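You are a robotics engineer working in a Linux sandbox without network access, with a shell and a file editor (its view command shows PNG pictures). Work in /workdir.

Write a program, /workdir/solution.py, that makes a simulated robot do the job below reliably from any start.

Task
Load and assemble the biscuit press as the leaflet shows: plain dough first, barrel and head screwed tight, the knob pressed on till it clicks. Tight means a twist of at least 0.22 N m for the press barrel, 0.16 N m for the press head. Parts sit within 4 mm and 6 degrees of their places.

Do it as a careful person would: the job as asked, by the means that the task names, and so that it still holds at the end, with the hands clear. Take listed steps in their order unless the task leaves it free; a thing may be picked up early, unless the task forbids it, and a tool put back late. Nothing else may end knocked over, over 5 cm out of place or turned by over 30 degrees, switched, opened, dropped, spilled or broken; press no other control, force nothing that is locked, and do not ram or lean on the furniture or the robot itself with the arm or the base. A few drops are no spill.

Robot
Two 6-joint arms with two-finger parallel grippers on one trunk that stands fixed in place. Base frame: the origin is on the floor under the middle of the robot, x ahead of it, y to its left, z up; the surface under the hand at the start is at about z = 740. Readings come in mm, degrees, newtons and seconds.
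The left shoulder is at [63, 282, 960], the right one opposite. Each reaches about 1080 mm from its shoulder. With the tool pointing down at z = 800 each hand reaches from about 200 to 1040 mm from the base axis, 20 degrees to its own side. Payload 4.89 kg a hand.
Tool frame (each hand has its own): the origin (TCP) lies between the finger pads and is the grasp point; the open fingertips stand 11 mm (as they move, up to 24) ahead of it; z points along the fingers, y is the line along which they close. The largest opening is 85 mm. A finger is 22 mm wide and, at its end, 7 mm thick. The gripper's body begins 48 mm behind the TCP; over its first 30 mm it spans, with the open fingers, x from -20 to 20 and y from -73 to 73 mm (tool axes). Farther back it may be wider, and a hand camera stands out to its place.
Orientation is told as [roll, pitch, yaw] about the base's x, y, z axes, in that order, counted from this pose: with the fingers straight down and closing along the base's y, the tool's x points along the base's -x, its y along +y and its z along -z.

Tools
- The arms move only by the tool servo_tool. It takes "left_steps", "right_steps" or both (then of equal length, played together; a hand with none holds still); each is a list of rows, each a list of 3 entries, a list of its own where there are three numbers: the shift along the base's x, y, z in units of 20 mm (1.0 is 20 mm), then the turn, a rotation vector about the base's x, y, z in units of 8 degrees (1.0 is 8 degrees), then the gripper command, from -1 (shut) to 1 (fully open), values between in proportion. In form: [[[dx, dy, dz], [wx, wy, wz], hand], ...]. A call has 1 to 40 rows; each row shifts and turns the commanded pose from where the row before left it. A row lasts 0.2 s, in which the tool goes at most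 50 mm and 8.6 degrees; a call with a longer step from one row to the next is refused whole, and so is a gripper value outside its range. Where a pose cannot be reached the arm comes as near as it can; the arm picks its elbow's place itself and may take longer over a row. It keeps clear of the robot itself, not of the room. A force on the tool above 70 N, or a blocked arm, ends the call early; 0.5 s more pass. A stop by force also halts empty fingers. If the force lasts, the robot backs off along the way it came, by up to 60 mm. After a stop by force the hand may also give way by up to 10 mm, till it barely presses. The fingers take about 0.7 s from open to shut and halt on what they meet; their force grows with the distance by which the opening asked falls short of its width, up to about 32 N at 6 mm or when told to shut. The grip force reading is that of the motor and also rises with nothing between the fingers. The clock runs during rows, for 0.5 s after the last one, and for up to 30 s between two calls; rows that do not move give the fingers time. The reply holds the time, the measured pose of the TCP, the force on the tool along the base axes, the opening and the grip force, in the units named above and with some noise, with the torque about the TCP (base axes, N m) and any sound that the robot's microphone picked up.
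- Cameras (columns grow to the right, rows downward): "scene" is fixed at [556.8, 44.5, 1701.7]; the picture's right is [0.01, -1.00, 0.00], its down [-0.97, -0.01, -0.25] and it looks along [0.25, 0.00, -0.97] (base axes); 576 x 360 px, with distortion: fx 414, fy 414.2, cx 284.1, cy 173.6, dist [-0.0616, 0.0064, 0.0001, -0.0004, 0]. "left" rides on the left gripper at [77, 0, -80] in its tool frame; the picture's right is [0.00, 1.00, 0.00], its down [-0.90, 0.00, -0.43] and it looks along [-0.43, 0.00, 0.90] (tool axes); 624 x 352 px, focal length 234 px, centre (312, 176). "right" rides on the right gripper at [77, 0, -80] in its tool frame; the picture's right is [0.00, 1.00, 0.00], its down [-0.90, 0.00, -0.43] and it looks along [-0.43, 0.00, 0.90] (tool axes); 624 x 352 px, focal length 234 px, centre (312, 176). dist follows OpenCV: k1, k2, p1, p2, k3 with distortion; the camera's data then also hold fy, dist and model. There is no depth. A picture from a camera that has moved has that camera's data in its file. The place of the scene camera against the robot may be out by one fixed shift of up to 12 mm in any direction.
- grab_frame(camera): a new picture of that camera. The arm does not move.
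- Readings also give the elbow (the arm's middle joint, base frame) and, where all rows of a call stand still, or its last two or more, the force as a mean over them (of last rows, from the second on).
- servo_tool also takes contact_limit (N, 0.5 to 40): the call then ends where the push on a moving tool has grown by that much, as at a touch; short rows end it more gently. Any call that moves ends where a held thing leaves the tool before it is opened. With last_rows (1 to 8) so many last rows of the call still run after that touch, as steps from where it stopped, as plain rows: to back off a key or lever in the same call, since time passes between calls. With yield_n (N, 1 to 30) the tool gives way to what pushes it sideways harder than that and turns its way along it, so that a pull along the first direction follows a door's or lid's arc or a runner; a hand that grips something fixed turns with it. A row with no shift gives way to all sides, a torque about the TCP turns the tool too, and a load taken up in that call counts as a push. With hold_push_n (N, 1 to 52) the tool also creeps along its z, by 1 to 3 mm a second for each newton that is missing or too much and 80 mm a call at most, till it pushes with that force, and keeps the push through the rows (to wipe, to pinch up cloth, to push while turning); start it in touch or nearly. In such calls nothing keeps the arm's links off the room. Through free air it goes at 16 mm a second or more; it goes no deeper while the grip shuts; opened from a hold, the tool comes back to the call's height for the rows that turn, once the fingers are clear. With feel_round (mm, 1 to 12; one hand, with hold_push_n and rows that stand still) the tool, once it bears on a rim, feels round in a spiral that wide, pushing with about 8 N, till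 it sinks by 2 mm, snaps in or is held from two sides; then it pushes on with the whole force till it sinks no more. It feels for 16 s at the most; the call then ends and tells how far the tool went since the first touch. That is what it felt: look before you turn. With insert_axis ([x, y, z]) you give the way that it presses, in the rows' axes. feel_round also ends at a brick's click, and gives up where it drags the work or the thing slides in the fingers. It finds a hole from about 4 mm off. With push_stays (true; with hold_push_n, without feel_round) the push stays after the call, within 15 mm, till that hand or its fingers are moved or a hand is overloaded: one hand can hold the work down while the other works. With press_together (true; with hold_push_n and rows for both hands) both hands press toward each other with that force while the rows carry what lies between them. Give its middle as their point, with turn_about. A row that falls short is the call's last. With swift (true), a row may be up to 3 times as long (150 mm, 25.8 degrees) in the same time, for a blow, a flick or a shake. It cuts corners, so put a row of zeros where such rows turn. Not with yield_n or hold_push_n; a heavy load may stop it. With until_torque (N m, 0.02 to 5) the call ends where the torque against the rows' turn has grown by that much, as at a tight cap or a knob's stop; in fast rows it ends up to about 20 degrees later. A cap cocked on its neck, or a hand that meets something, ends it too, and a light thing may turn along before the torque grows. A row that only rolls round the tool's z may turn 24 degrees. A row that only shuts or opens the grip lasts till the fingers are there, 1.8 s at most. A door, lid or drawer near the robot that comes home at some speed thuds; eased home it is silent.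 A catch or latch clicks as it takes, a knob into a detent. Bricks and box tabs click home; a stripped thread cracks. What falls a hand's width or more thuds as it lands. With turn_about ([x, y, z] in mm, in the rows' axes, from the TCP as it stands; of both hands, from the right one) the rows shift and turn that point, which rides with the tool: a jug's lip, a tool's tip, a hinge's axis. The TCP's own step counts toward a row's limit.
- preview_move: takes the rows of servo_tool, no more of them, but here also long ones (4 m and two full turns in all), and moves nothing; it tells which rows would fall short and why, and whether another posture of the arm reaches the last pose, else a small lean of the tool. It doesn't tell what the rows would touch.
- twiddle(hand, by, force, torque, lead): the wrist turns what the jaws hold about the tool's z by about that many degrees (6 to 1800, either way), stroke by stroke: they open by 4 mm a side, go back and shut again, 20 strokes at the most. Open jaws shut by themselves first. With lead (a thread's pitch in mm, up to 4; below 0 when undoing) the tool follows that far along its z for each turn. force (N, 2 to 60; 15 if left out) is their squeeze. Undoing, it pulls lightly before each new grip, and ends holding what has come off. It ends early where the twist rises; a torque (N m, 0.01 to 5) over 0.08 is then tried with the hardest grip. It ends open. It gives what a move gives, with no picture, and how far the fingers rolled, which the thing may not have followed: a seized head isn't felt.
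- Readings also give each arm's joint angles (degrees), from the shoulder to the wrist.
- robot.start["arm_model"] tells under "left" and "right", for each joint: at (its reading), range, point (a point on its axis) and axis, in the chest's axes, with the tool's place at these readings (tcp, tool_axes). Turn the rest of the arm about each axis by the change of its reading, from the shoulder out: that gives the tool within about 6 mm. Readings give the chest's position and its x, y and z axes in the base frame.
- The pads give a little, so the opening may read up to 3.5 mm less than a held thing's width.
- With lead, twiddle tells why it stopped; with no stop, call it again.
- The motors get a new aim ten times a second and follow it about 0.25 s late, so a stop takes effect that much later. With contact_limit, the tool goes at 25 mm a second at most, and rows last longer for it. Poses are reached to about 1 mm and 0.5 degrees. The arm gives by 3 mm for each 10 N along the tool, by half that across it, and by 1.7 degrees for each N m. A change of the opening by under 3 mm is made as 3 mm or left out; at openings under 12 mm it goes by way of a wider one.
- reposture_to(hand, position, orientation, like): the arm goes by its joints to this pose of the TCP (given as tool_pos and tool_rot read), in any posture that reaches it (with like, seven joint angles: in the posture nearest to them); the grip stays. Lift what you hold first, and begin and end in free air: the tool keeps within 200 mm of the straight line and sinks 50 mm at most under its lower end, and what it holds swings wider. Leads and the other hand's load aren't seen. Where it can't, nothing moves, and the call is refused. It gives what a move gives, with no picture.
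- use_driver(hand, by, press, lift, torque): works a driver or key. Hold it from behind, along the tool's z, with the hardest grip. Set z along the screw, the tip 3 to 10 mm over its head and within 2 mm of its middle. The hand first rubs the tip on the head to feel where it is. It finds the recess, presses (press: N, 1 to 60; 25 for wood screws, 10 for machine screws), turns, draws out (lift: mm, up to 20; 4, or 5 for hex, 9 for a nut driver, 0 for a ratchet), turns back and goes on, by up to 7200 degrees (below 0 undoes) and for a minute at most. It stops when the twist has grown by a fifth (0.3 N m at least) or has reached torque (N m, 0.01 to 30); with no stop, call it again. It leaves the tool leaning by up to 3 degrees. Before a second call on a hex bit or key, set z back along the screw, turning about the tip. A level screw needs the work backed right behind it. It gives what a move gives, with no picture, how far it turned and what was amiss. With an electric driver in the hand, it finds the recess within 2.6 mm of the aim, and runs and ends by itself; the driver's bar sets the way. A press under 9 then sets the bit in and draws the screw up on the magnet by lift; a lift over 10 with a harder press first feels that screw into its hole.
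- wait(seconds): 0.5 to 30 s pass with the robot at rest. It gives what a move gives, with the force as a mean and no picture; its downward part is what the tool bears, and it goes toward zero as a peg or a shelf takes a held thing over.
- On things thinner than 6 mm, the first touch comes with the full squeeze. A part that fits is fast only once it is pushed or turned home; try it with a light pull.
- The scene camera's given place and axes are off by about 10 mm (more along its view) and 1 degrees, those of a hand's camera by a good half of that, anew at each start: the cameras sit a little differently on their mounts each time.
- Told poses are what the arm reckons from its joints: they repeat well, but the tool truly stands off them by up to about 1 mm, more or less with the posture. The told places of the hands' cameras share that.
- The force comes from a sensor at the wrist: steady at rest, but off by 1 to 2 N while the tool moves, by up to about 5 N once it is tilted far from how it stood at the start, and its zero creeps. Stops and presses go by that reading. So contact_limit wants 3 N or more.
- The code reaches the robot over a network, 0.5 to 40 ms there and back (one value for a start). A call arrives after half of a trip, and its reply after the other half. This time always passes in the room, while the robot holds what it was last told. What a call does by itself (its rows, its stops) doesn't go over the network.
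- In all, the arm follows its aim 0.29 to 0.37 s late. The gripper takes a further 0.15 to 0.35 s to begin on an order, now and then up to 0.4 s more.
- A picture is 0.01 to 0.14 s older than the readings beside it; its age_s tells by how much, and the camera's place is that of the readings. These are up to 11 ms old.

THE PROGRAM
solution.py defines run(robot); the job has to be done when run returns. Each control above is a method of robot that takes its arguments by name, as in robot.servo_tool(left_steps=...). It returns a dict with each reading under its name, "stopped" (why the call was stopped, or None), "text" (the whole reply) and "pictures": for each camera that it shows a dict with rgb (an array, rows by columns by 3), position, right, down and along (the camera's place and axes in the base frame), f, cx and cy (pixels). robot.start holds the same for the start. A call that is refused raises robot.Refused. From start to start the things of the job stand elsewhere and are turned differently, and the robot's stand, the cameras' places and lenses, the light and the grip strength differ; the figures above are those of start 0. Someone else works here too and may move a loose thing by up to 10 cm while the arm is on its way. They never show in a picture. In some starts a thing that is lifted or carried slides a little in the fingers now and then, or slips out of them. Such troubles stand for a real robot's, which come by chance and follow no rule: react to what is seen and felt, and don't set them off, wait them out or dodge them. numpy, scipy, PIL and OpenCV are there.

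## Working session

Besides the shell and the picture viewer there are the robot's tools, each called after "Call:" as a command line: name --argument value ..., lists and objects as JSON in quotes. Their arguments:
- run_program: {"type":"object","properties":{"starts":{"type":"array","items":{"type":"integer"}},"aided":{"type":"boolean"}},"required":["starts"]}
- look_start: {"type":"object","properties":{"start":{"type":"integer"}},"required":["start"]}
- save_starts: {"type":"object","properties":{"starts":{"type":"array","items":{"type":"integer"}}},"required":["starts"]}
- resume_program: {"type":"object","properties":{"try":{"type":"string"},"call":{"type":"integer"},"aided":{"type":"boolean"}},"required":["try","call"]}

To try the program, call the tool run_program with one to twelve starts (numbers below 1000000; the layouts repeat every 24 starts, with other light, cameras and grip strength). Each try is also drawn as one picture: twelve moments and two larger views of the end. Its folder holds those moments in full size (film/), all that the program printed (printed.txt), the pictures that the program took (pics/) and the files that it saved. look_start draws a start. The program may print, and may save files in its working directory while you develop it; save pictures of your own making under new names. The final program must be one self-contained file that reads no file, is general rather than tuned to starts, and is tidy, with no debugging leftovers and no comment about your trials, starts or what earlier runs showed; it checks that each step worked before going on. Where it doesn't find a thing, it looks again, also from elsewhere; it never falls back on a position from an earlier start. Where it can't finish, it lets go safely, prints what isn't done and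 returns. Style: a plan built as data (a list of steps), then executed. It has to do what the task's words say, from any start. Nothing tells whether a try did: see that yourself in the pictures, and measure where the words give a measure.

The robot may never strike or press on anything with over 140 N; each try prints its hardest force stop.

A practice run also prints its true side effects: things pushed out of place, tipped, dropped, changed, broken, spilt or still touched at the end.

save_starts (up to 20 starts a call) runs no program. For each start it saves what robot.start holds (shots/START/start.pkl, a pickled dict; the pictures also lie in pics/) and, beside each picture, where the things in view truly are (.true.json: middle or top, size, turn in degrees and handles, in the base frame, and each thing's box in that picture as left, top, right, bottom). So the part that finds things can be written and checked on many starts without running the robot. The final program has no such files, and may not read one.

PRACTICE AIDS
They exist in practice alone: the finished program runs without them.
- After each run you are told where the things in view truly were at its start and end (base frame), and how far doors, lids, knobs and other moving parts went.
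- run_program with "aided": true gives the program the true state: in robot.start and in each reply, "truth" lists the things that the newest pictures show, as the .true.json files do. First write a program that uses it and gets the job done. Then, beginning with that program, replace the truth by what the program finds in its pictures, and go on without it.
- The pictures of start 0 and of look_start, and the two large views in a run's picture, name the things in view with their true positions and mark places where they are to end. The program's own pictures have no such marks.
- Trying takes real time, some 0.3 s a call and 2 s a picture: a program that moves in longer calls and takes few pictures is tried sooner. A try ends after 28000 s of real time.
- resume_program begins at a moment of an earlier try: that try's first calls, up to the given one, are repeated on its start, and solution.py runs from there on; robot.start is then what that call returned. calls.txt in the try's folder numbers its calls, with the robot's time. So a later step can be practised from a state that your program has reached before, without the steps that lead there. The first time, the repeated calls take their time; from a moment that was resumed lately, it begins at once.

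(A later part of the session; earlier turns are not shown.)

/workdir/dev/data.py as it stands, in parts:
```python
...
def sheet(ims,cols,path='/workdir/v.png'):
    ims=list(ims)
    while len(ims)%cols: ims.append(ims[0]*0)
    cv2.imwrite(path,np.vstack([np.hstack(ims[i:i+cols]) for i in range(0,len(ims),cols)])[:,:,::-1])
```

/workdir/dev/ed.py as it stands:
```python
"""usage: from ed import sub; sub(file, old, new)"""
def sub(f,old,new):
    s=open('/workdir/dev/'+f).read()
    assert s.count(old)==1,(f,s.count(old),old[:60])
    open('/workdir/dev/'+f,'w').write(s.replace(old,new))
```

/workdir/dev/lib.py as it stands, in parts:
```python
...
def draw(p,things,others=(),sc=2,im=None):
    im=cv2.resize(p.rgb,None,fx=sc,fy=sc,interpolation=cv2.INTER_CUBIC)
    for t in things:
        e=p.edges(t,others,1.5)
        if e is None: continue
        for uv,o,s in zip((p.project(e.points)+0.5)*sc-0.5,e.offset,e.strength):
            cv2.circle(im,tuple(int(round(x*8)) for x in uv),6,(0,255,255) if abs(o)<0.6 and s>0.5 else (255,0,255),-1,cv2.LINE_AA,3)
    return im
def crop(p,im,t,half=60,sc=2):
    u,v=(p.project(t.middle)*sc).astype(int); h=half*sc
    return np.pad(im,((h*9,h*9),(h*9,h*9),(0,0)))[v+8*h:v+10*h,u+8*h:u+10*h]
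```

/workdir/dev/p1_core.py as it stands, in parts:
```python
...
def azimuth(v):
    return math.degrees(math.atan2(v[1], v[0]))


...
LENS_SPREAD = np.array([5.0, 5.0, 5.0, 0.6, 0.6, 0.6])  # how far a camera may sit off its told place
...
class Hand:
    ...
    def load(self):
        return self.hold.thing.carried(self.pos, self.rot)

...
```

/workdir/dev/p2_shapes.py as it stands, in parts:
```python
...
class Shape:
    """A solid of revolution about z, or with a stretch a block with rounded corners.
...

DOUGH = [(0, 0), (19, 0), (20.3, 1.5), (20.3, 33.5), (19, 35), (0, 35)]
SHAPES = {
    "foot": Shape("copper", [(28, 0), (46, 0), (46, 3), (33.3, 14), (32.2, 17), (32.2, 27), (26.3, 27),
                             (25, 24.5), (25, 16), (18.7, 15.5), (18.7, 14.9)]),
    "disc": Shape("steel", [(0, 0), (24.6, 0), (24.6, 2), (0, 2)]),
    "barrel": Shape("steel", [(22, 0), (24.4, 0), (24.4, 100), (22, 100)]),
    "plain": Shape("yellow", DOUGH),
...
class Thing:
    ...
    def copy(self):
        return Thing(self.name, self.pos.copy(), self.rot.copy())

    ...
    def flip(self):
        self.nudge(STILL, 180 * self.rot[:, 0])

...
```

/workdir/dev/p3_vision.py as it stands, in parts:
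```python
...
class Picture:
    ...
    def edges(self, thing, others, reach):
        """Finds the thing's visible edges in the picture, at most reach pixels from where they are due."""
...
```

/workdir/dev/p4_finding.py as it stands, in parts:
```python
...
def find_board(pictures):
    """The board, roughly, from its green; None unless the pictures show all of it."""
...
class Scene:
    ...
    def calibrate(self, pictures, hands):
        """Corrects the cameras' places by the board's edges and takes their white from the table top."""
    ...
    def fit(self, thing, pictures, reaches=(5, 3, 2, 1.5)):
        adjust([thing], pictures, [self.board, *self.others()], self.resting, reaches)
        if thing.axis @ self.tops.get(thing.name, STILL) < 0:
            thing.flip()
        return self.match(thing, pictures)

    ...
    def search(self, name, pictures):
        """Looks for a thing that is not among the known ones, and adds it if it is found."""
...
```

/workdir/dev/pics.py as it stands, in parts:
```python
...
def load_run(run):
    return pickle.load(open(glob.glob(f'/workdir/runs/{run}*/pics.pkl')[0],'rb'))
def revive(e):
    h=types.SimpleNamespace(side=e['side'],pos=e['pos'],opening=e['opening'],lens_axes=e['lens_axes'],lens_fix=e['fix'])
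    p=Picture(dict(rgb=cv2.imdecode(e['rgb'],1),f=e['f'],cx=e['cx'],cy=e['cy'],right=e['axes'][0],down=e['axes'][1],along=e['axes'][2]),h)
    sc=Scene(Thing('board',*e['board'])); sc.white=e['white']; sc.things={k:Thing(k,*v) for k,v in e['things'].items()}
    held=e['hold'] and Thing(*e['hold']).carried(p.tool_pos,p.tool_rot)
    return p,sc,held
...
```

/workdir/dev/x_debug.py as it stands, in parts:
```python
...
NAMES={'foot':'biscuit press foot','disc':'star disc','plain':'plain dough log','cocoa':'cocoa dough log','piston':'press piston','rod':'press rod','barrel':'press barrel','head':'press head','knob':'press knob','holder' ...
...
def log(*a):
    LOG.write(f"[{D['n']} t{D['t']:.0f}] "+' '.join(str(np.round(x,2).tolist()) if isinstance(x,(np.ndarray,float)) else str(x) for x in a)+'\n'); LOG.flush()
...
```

View /workdir/v.png

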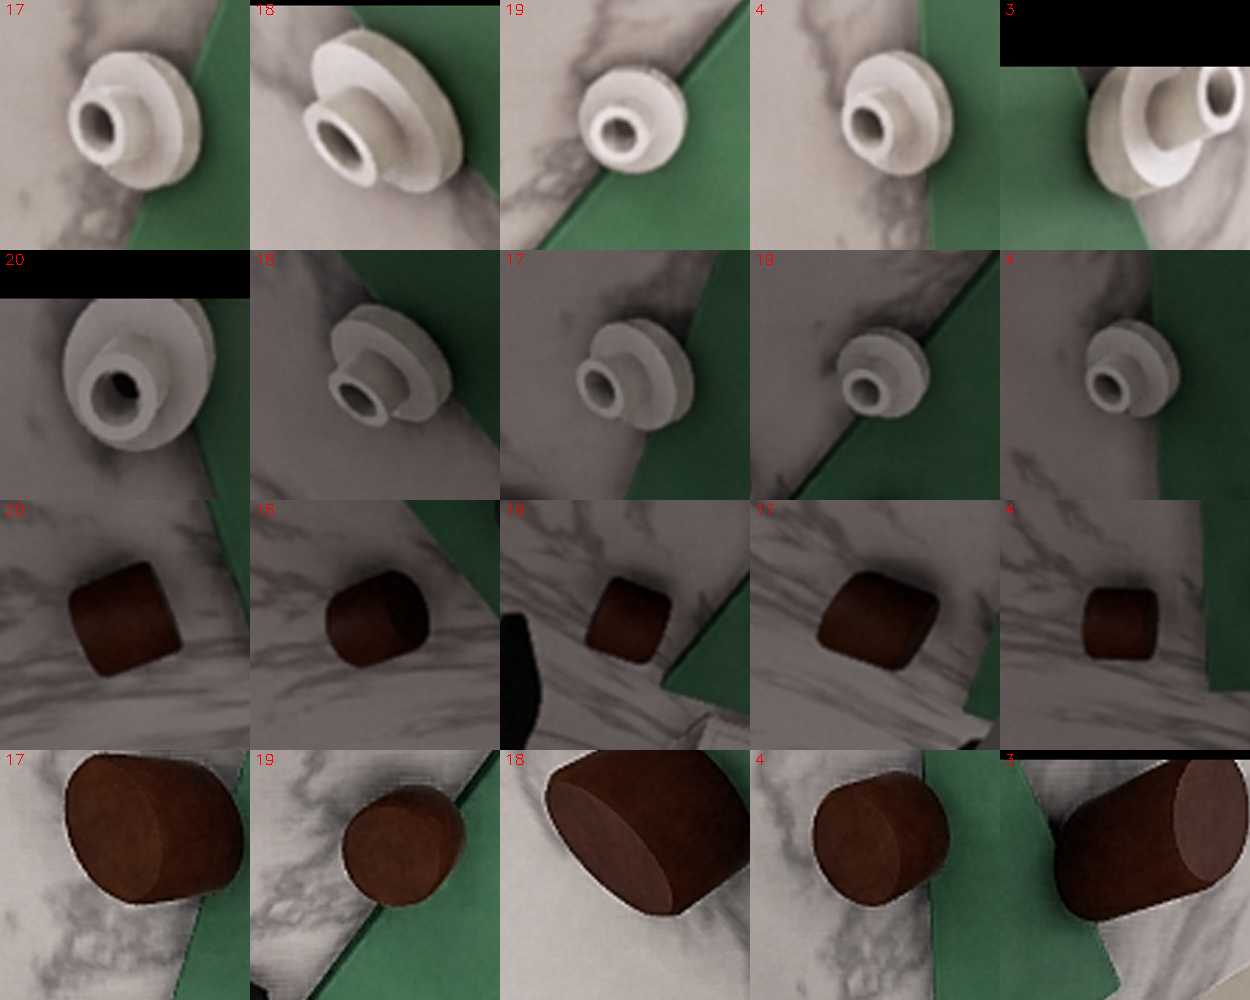

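```bash
cd /workdir/dev; cat > t_prof.py <<'E'
from pics import *
import re
from scipy.optimize import minimize
cases=[]
for run in ('047_start1','047_start4','047_start6','047_start9','047_start16','047_start22'):
    P=pickle.load(open(f'/workdir/runs/{run}/pics.pkl','rb'))
    for l in open(f'/workdir/runs/{run}/log.txt'):
        m=re.search(r'search (cocoa|plain) \[(\d+)\] 2 \[(.*?)\].*tilt ([\d.]+)/(\d+)',l)
        if m:
            k=int(m[2]); R=[revive(P[k+i]) for i in range(2)]; sc=revive(P[k+2])[1]
            if m[1] in sc.things: cases.append((run,m[1],[r[0] for r in R],sc))
print(len(cases)); print({a:P[5]['truth'][NAMES['cocoa']][a] for a in P[5]['truth'][NAMES['cocoa']]})
def prof(rb,rt,c,h=35): return [(0,0),(rb-c,0),(rb,c),(rt,h-c),(rt-c,h),(0,h)] if c else [(0,0),(rb,0),(rt,h),(0,h)]
for args in ((20.3,20.3,1.4),(20.3,20.3,0),(20,20,0),(21,19.2,0),(20.8,19,0),(20.5,19,0),(21,19,0),(21,19.6,0),(20.5,19.5,0),(21,19.5,1)):
    SHAPES['cocoa']=Shape('brown',prof(*args)); SHAPES['plain']=Shape('yellow',prof(*args)); out=[]
    for run,k,pics,sc in cases:
        best=0
        for fl in (0,1):
            t=sc.things[k].copy()
            if fl and t.tilt<5: continue
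            if fl: t.flip()
            sc.tops={}; best=max(best,sc.fit(t,pics))
        out.append(best)
    print(args,np.round(out,2),np.mean(out).round(3))
E
python t_prof.py
```

```text
17
{'name': 'cocoa dough log', 'centre': [940.0, 110.0, 769.0], 'size': [41.0, 41.0, 35.0], 'yaw': 139.0, 'tilt': 0, 'foot_top_z': [752.0, 787.0]}
(20.3, 20.3, 1.4) [0.7  1.09 0.8  1.14 0.7  0.97 0.85 1.08 0.58 0.96 0.53 0.46 0.3  0.37
 0.32 0.99 0.81] 0.744
(20.3, 20.3, 0) [0.34 0.52 0.55 0.59 0.36 0.44 0.46 0.55 0.39 0.48 0.42 0.39 0.21 0.26
 0.22 0.63 0.39] 0.425
(20, 20, 0) [0.46 0.66 0.6  0.69 0.46 0.5  0.51 0.68 0.47 0.54 0.54 0.51 0.23 0.29
 0.24 0.63 0.5 ] 0.501
(21, 19.2, 0) [0.52 0.71 0.48 0.78 0.48 0.58 0.48 0.78 0.47 0.61 0.43 0.38 0.23 0.31
 0.22 0.66 0.58] 0.512
(20.8, 19, 0) [0.53 0.76 0.53 0.8  0.53 0.61 0.51 0.8  0.53 0.62 0.45 0.43 0.23 0.33
 0.21 0.71 0.63] 0.542
(20.5, 19, 0) [0.55 0.77 0.57 0.82 0.55 0.61 0.53 0.8  0.55 0.61 0.5  0.47 0.23 0.35
 0.21 0.72 0.64] 0.557
(21, 19, 0) [0.53 0.77 0.51 0.8  0.52 0.61 0.51 0.79 0.52 0.62 0.43 0.41 0.22 0.32
 0.21 0.71 0.61] 0.534
(21, 19.6, 0) [0.45 0.63 0.45 0.7  0.41 0.51 0.4  0.72 0.38 0.55 0.44 0.42 0.23 0.28
 0.22 0.61 0.49] 0.464
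(20.5, 19.5, 0) [0.5  0.68 0.53 0.75 0.48 0.54 0.49 0.74 0.47 0.59 0.51 0.47 0.24 0.3
 0.23 0.68 0.55] 0.515
(21, 19.5, 1) [0.63 0.86 0.63 0.87 0.58 0.74 0.65 0.84 0.52 0.76 0.54 0.49 0.28 0.39
 0.27 0.78 0.7 ] 0.62
```

```bash
cd /workdir/dev; python - <<'E'
s=open('t_prof.py').read()
s=s[:s.index('for args in')]+'''
def prof(r,re,c,cz,h=35): return [(0,0),(re-c,0),(re,cz),(r,h/2),(re,h-cz),(re-c,h),(0,h)]
sel=[cases[i] for i in (0,1,2,3,5,7,10,11,12,13,14,15)]
def ev(args):
    SHAPES['cocoa']=Shape('brown',prof(*args)); SHAPES['plain']=Shape('yellow',prof(*args)); out=[]
    for run,k,pics,sc in sel: out.append(sc.fit(sc.things[k].copy(),pics,(3,2,1.5)))
    return out
for args in ((20.3,20.29,1.3,1.5),(20.5,19.6,0.8,1),(20.5,20,1.3,1.5),(20.5,19.8,1.3,2),(20.5,19.8,2,2),(20.5,19.5,1,1.5),(20.5,19,0.5,0.6),(20.2,19.7,1.3,1.5),(20.5,20,2.5,2.5),(20,19.99,1.3,1.5)):
    out=ev(args); print(args,np.round(out,2),np.mean(out).round(3))
ims=[]; SHAPES['cocoa']=Shape('brown',DOUGH)
for run,k,pics,sc in [cases[i] for i in (11,12,13)]:
    t=sc.things[k]; sc.fit(t,pics); print(run,t.tilt,t.middle)
    for p in pics:
        p.rgb=np.clip(p.rgb*2.0,0,255).astype(np.uint8); ims.append(cv2.resize(crop(p,draw(p,[t],[],4),t,45,4),(360,360)))
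sheet(ims,3)
'''
open('t_prof2.py','w').write(s)
E
python t_prof2.py | tail -13
```

```text
(20.3, 20.29, 1.3, 1.5) [0.7  1.11 0.79 1.15 0.98 1.09 0.56 0.4  0.31 0.37 0.33 1.02] 0.735
(20.5, 19.6, 0.8, 1) [0.88 1.14 0.89 1.18 1.05 1.13 0.57 0.65 0.33 0.37 0.33 1.09] 0.8
(20.5, 20, 1.3, 1.5) [0.82 1.23 0.86 1.23 1.08 1.17 0.51 0.55 0.32 0.37 0.32 1.13] 0.799
(20.5, 19.8, 1.3, 2) [0.89 1.15 0.85 1.22 1.03 1.11 0.66 0.64 0.26 0.3  0.26 1.11] 0.79
(20.5, 19.8, 2, 2) [1.01 1.11 1.01 1.12 1.07 0.98 0.58 0.76 0.3  0.36 0.31 1.09] 0.809
(20.5, 19.5, 1, 1.5) [0.91 1.08 0.88 1.18 1.   1.07 0.6  0.72 0.26 0.29 0.26 1.08] 0.778
(20.5, 19, 0.5, 0.6) [0.98 0.98 0.98 1.1  1.   1.02 0.66 0.74 0.34 0.44 0.35 1.03] 0.803
(20.2, 19.7, 1.3, 1.5) [1.04 1.12 1.03 1.2  1.1  1.1  0.7  0.78 0.33 0.43 0.33 1.13] 0.858
(20.5, 20, 2.5, 2.5) [0.92 1.07 0.97 1.04 1.01 0.9  0.58 0.56 0.3  0.35 0.3  1.06] 0.756
(20, 19.99, 1.3, 1.5) [0.91 1.13 0.95 1.2  1.05 1.12 0.71 0.56 0.33 0.42 0.33 1.11] 0.819
047_start16 90.29639747310223 [ 883.74091712 -287.38077582  760.00299441]
047_start16 0.00020039324271503968 [ 887.18339901 -275.61186134  757.50037737]
047_start16 89.96818487292741 [ 882.43864905 -274.69298468  760.20952918]
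```

View /workdir/v.png

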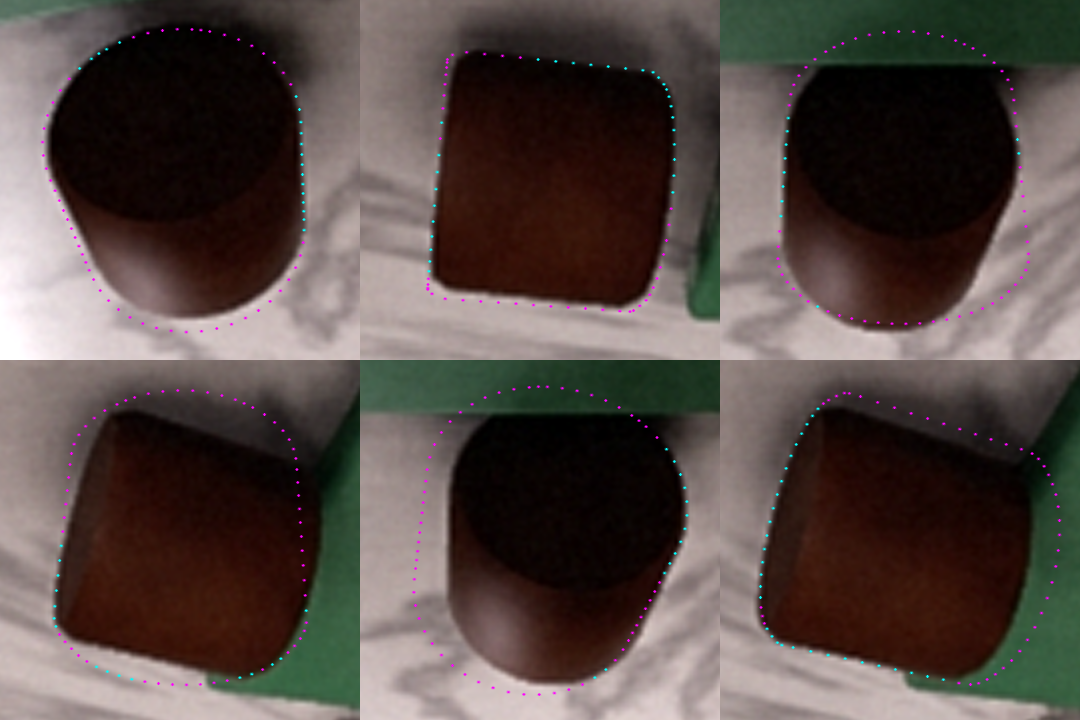

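```bash
cd /workdir/dev; python - <<'E'
s=open('t_prof.py').read()
s=s[:s.index('for args in')]+'''
def prof(rb,rt,rm,c,h): return [(0,0),(rb-c,0),(rb,c),((rb+rt)/2+rm,h/2),(rt,h-c),(rt-c,h),(0,h)]
sel=[cases[i] for i in (0,1,2,3,5,7,8,10,11,15)]
def ev(args):
    SHAPES['cocoa']=Shape('brown',prof(*args)); SHAPES['plain']=Shape('yellow',prof(*args)); out=[]
    for run,k,pics,sc in sel:
        t=sc.things[k].copy(); u=t.copy(); u.flip(); sc.tops={}
        out.append(max(sc.fit(x,pics,(3,2,1.5)) for x in ([t,u] if t.tilt>5 else [t])))
    return out
from multiprocessing import Pool
cv2.setNumThreads(1)
A=[(20.5,19,0,1.3,35),(20.5,18.7,0,1,35),(20,19.3,0,1.3,35),(19.7,19.7,0.01,1.3,35),(19.5,19.5,0.6,1,35),(19.3,19.3,0.7,1,35),(19.7,19.7,0.3,1.3,34.5),(19.7,19.7,0.3,1.3,34),(20.2,19.2,0.3,1.3,34.5),(19,19,1,0.7,34.5),(19.5,19.5,0.5,1.3,34.5),(19.2,20.2,0.3,1.3,34.5)]
for args,out in zip(A,Pool(2).map(ev,A)): print(args,np.round(out,2),np.mean(out).round(3))
'''
open('t_prof2.py','w').write(s)
E
python t_prof2.py | tail -12
```

```text
(20.5, 19, 0, 1.3, 35) [0.72 0.84 0.83 0.89 0.86 0.84 0.7  0.78 0.71 0.79] 0.798
(20.5, 18.7, 0, 1, 35) [0.64 0.79 0.76 0.84 0.79 0.79 0.65 0.74 0.65 0.72] 0.737
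(20, 19.3, 0, 1.3, 35) [0.91 0.96 1.   1.01 0.95 0.96 0.86 0.83 0.82 0.93] 0.922
(19.7, 19.7, 0.01, 1.3, 35) [1.02 1.02 1.06 1.1  0.98 1.   0.89 0.67 0.69 1.06] 0.949
(19.5, 19.5, 0.6, 1, 35) [1.01 1.05 1.02 1.14 1.04 1.07 0.88 0.75 0.77 1.09] 0.982
(19.3, 19.3, 0.7, 1, 35) [1.07 0.96 1.09 1.06 0.99 0.97 0.92 0.82 0.83 1.03] 0.973
(19.7, 19.7, 0.3, 1.3, 34.5) [0.99 1.   1.05 1.05 1.05 0.93 0.94 0.79 0.76 1.01] 0.959
(19.7, 19.7, 0.3, 1.3, 34) [0.89 0.86 1.01 0.91 0.89 0.8  0.87 0.72 0.73 0.91] 0.859
(20.2, 19.2, 0.3, 1.3, 34.5) [0.75 0.85 0.91 0.87 0.88 0.81 0.77 0.9  0.77 0.84] 0.834
(19, 19, 1, 0.7, 34.5) [0.96 0.75 1.07 0.87 0.87 0.79 0.91 0.89 0.87 0.85] 0.882
(19.5, 19.5, 0.5, 1.3, 34.5) [1.02 0.87 1.08 0.96 0.96 0.85 0.95 0.84 0.87 0.93] 0.935
(19.2, 20.2, 0.3, 1.3, 34.5) [1.05 1.   1.08 1.09 1.   0.96 0.91 0.9  0.77 1.03] 0.978
```

```bash
cd /workdir/dev; python - <<'E'
from ed import sub
sub('p2_shapes.py',"DOUGH = [(0, 0), (19, 0), (20.3, 1.5), (20.3, 33.5), (19, 35), (0, 35)]","DOUGH = [(0, 0), (18.4, 0), (19.4, 1), (20, 9), (20, 26), (19.4, 34), (18.4, 35), (0, 35)]")
E
cat > t_cal3.py <<'E'
from pics import *
ims=[]
run=sys.argv[1]; P=load_run(run); H={}; pics=[]
for e in P[:10]:
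    e=dict(e,fix=np.zeros(6),white={},board=e['board']); p,sc,_=revive(e)
    class Hd: pass
    h=H.get(e['side'])
    if not h: h=H[e['side']]=Hd(); h.side=e['side']; h.lens_fix=np.zeros(6); h.lens_trust=np.diag(1/LENS_SPREAD)
    p.hand=h; pics.append(p)
o=P[9]['truth'][NAMES['board']]; print('true',o['centre'],o['yaw'],o['size'])
b=sc.board; print('init',b.pos.round(1),azimuth(b.rot[:,0])); b2=find_board(pics); print('from overview',b2 and (b2.pos.round(1),azimuth(b2.rot[:,0])))
sc.calibrate(pics,list(H.values())); print(b.pos.round(1),azimuth(b.rot[:,0]),[h.lens_fix.round(1) for h in H.values()])
for p in pics:
    e=p.edges(b,[],2); print(round(e.support/e.length.sum(),2),end=' ')
    ims.append(cv2.resize(draw(p,[b],[],2),(468,264),interpolation=cv2.INTER_AREA))
sheet(ims[:9],3)
E
python t_cal3.py 047_start20
```

```text
true [850.0, 17.0, 746.0] -89.0 [600.0, 330.0, 12.0]
init [837.4  15.5 740. ] 0.9093804955482482
from overview (array([850.9,  15.5, 740. ]), 0.784824550151825)
[840.1  24.9 740. ] 0.3092506719399287 [array([ 8.9, -5.1,  2.2, -0.9, -0.2,  0.2]), array([ 5. ,  0.9, 10.3, -0.4, -0.2,  0.4])]
0.76 0.38 0.72 0.06 0.77 0.83 0.63 0.22 0.16 0.73 
```

View /workdir/v.png

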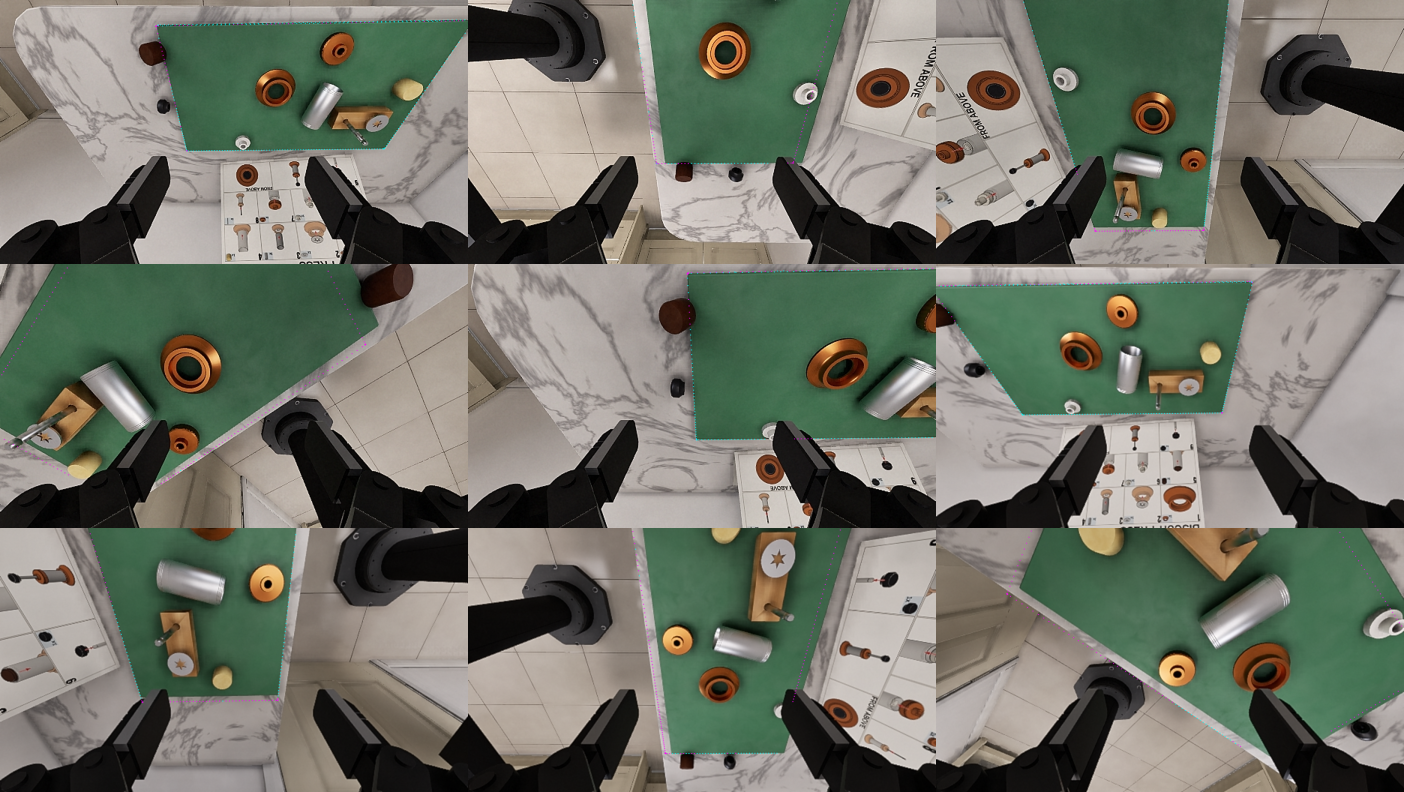

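```bash
cd /workdir/runs; for r in 047_*; do grep -B3 -A3 "not between" $r/log.txt | grep -v "survey\|  load\|contact_limit" | cut -c1-175 | sed "s/^/${r#047_start} /" | grep "TROUBLE\|left the\|truth moved\|pick "; done | sed "s/the held thing has left the tool.*/LEFT/" | head -50
```

```text
0 [224 t311]     l 1 [0.0, 0.0, 0.0] {} [727.6, 163.6, 916.4] F [-0.7, -0.1, -0.3] T -0.02 w 30.3 2.0 in row 1 (left hand): the held thing left the tool; the commanded p []
0 [225 t311] !! TROUBLE <run_path>.Trouble: the barrel is not between the fingers
0 [280 t400] pick barrel left [728.89, 163.54, 845.3] yaw 0 slant 0 lean 0.0 open 64.8 cost 1.31
12 [72 t119]     l 6 [0.0, 0.0, 70.0] {} [725.9, 60.3, 823.7] F [-0.2, -0.1, -0.3] T -0.02 w 26.0 1.8 in row 5 (left hand): the held thing left the tool; the commanded p []
12 [72 t119] !! TROUBLE <run_path>.Trouble: the head is not between the fingers
12 [184 t287]     l 6 [0.0, 0.0, 70.0] {} [852.2, 38.0, 858.9] F [0.2, 0.1, -0.4] T 0.0 w 53.6 0.1 in row 6 (left hand): the held thing left the tool; the commanded p []
12 [184 t287] !! TROUBLE <run_path>.Trouble: the foot is not between the fingers
12 [242 t380] pick foot left [852.24, 38.0, 788.4] yaw 0 slant 0 lean 0.0 open 80.4 cost 1.42
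12 [263 t404]     l 5 [-99.56, -9.39, 0.0] {} [752.6, 28.1, 858.5] F [0.7, -0.1, -0.1] T 0.0 w 23.9 1.6 in row 5 (left hand): the held thing left the tool; the commanded p []
12 [263 t404] !! TROUBLE <run_path>.Trouble: the foot is not between the fingers
12 [273 t417]   truth moved biscuit press foot [853.0, 39.0, 835.0] [766.0, 33.0, 765.0] 0
12 [402 t604]     l 11 [-135.0, -234.17, -0.1] {} [765.5, 33.2, 911.8] F [0.8, 0.0, 0.3] T 0.0 w 32.5 1.3 in row 11 (left hand): the held thing left the tool; the commanded  []
12 [402 t604] !! TROUBLE <run_path>.Trouble: the disc is not between the fingers
12 [412 t616]   truth moved star disc [901.0, 267.0, 863.0] [574.0, 655.0, 1.0] 0
16 [531 t803]     r 1 [0.0, 0.0, 0.0] {} [882.3, -296.9, 770.0] F [1.1, 2.2, 0.2] T 0.11 w 35.5 0.0 in row 1 (right hand): the held thing left the tool; the commanded  []
16 [538 t810] !! TROUBLE <run_path>.Trouble: the cocoa is not between the fingers
16 [830 t1285] pick cocoa right [880.71, -284.95, 770.43] yaw 80 slant 45 lean -45.0 open 56.6 cost 48.08
16 [846 t1308] !! TROUBLE <run_path>.Trouble: the cocoa is not between the fingers
4 [837 t1148]     r 1 [-0.8, -1.08, -3.74] {} [704.8, -157.0, 785.9] F [-1.1, 1.6, 0.1] T 0.03 w 0.0 30.5 in row 1 (right hand): the held thing left the tool; the commanded  []
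4 [837 t1148] !! TROUBLE <run_path>.Trouble: the knob is not between the fingers
4 [847 t1162]   truth moved press knob [709.0, -169.0, 805.0] [713.0, -193.0, 764.0] 0
5 [545 t763]     r 6 [0.0, 0.0, 70.0] {} [819.8, -181.9, 916.1] F [0.1, 0.2, -0.1] T -0.02 w 37.6 0.1 in row 6 (right hand): the held thing left the tool; the commanded  []
5 [545 t763] !! TROUBLE <run_path>.Trouble: the barrel is not between the fingers
5 [555 t773]   truth moved press barrel [820.0, -182.0, 802.0] [834.0, -108.0, 777.0] 90
5 [771 t1109]     l 6 [0.0, 0.0, 70.0] {} [740.9, 183.1, 854.3] F [0.1, 0.2, -0.5] T -0.01 w 35.2 0.1 in row 6 (left hand): the held thing left the tool; the commanded p []
5 [774 t1111] !! TROUBLE <run_path>.Trouble: the plain is not between the fingers
5 [831 t1200] pick plain left [741.63, 183.17, 792.57] yaw 0 slant 0 lean 0.0 open 56.6 cost 1.02
5 [849 t1222]     l 4 [0.0, 0.0, 77.8] {} [740.3, 183.0, 939.9] F [0.4, 1.2, -0.6] T -0.02 w 35.2 0.0 in row 4 (left hand): the held thing left the tool; the commanded p ['heard
5 [853 t1227] !! TROUBLE <run_path>.Trouble: the plain is not between the fingers
5 [910 t1314] pick plain left [751.66, 185.69, 792.57] yaw 0 slant 0 lean 0.0 open 56.6 cost 1.02
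5 [1225 t1748]     r 9 [-135.86, 174.63, -0.11] {} [795.4, -186.9, 1022.1] F [0.0, 0.5, -1.3] T 0.02 w 2.7 2.0 in row 5 (right hand): the held thing left the tool; the commanded
5 [1225 t1748] !! TROUBLE <run_path>.Trouble: the knob is not between the fingers
5 [1235 t1759]   truth moved press knob [857.0, -265.0, 834.0] [824.0, -222.0, 764.0] 0
```

```bash
cd /workdir/runs; for r in 047_* 03*; do grep -m3 "truth moved\|no longer" $r/log.txt 2>/dev/null | cut -c1-130 | sed "s/^/${r} /" ; done | grep "^047" | head -40; cat 047_start12/printed.txt | tail -12 | cut -c1-200; ls 047_start12
```

```text
047_start0 [139 t196]   truth moved press barrel [761.0, 142.0, 776.0] [774.0, 160.0, 777.0] 90
047_start0 [167 t236]   truth moved star disc [757.0, 8.0, 811.0] [758.0, 8.0, 769.0] 0
047_start0 [201 t284]   truth moved press barrel [729.0, 165.0, 842.0] [728.0, 165.0, 802.0] 0
047_start1 [91 t145]   truth moved cocoa dough log [731.0, -176.0, 810.0] [731.0, -174.0, 769.0] 0
047_start1 [131 t192]   truth moved biscuit press foot [756.0, -32.0, 806.0] [754.0, -31.0, 765.0] 0
047_start1 [234 t327]   truth moved star disc [754.0, -31.0, 810.0] [754.0, -31.0, 769.0] 0
047_start12 [168 t265]   truth moved press head [736.0, 222.0, 805.0] [736.0, 221.0, 765.0] 0
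047_start12 [273 t417]   truth moved biscuit press foot [853.0, 39.0, 835.0] [766.0, 33.0, 765.0] 0
047_start12 [412 t616]   truth moved star disc [901.0, 267.0, 863.0] [574.0, 655.0, 1.0] 0
047_start16 [132 t202]   truth moved biscuit press foot [776.0, -5.0, 806.0] [776.0, -6.0, 765.0] 0
047_start16 [244 t349]   truth moved star disc [776.0, -6.0, 811.0] [776.0, -6.0, 769.0] 0
047_start16 [306 t460]   truth moved press barrel [776.0, -5.0, 860.0] [776.0, -6.0, 820.0] 0
047_start19 [132 t202]   truth moved biscuit press foot [755.0, 3.0, 806.0] [756.0, 2.0, 765.0] 0
047_start19 [229 t336]   truth moved star disc [756.0, 3.0, 811.0] [756.0, 1.0, 769.0] 0
047_start19 [302 t454]   truth moved press barrel [756.0, 2.0, 859.0] [757.0, 1.0, 820.0] 0
047_start22 [86 t132]   truth moved biscuit press foot [786.0, 3.0, 806.0] [787.0, 3.0, 765.0] 0
047_start22 [206 t287]   truth moved star disc [786.0, 2.0, 810.0] [786.0, 2.0, 769.0] 0
047_start22 [266 t393]   truth moved press barrel [787.0, 2.0, 859.0] [787.0, 2.0, 820.0] 0
047_start4 [94 t139]   truth moved press barrel [709.0, 224.0, 841.0] [710.0, 225.0, 802.0] 180
047_start4 [128 t180]   truth moved biscuit press foot [769.0, 11.0, 805.0] [770.0, 11.0, 765.0] 0
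047_start4 [263 t339]   truth moved star disc [770.0, 11.0, 810.0] [770.0, 11.0, 769.0] 0
047_start5 [68 t113]   truth moved press barrel [774.0, 17.0, 776.0] [796.0, 16.0, 777.0] 90
047_start5 [87 t136]   truth moved biscuit press foot [715.0, -91.0, 805.0] [717.0, -92.0, 765.0] 0
047_start5 [248 t339]   truth moved star disc [718.0, -91.0, 811.0] [717.0, -92.0, 769.0] 0
047_start6 [73 t121]   truth moved biscuit press foot [873.0, 53.0, 765.0] [898.0, 0.0, 765.0] 0
047_start6 [96 t153]   truth moved press barrel [705.0, -200.0, 841.0] [705.0, -200.0, 802.0] 180
047_start6 [137 t200]   truth moved biscuit press foot [778.0, 5.0, 806.0] [779.0, 4.0, 765.0] 0
047_start8 [76 t118]   truth moved press barrel [820.0, 131.0, 776.0] [817.0, 154.0, 777.0] 90
047_start8 [96 t143]   truth moved press head [768.0, 232.0, 805.0] [767.0, 233.0, 765.0] 0
047_start8 [130 t186]   truth moved biscuit press foot [769.0, 4.0, 805.0] [769.0, 4.0, 765.0] 0
047_start9 [84 t130]   truth moved biscuit press foot [770.0, -3.0, 806.0] [770.0, -3.0, 765.0] 0
047_start9 [194 t273]   truth moved star disc [770.0, -3.0, 811.0] [770.0, -2.0, 769.0] 0
047_start9 [271 t389]   truth moved press barrel [770.0, -3.0, 859.0] [771.0, -5.0, 820.0] 0
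lay the disc in the foot: the disc is no longer where it was seen
lay the disc in the foot: the disc is no longer where it was seen
NOT DONE: lay the disc in the foot
NOT DONE: screw the barrel on
NOT DONE: tighten the barrel
NOT DONE: load the plain dough
NOT DONE: load the cocoa dough
NOT DONE: put the piston in
NOT DONE: screw the head on
NOT DONE: tighten the head
NOT DONE: put the rod in
NOT DONE: press the knob on
calls.txt
film
film.png
log.txt
pics
pics.pkl
printed.txt
solution.py
```

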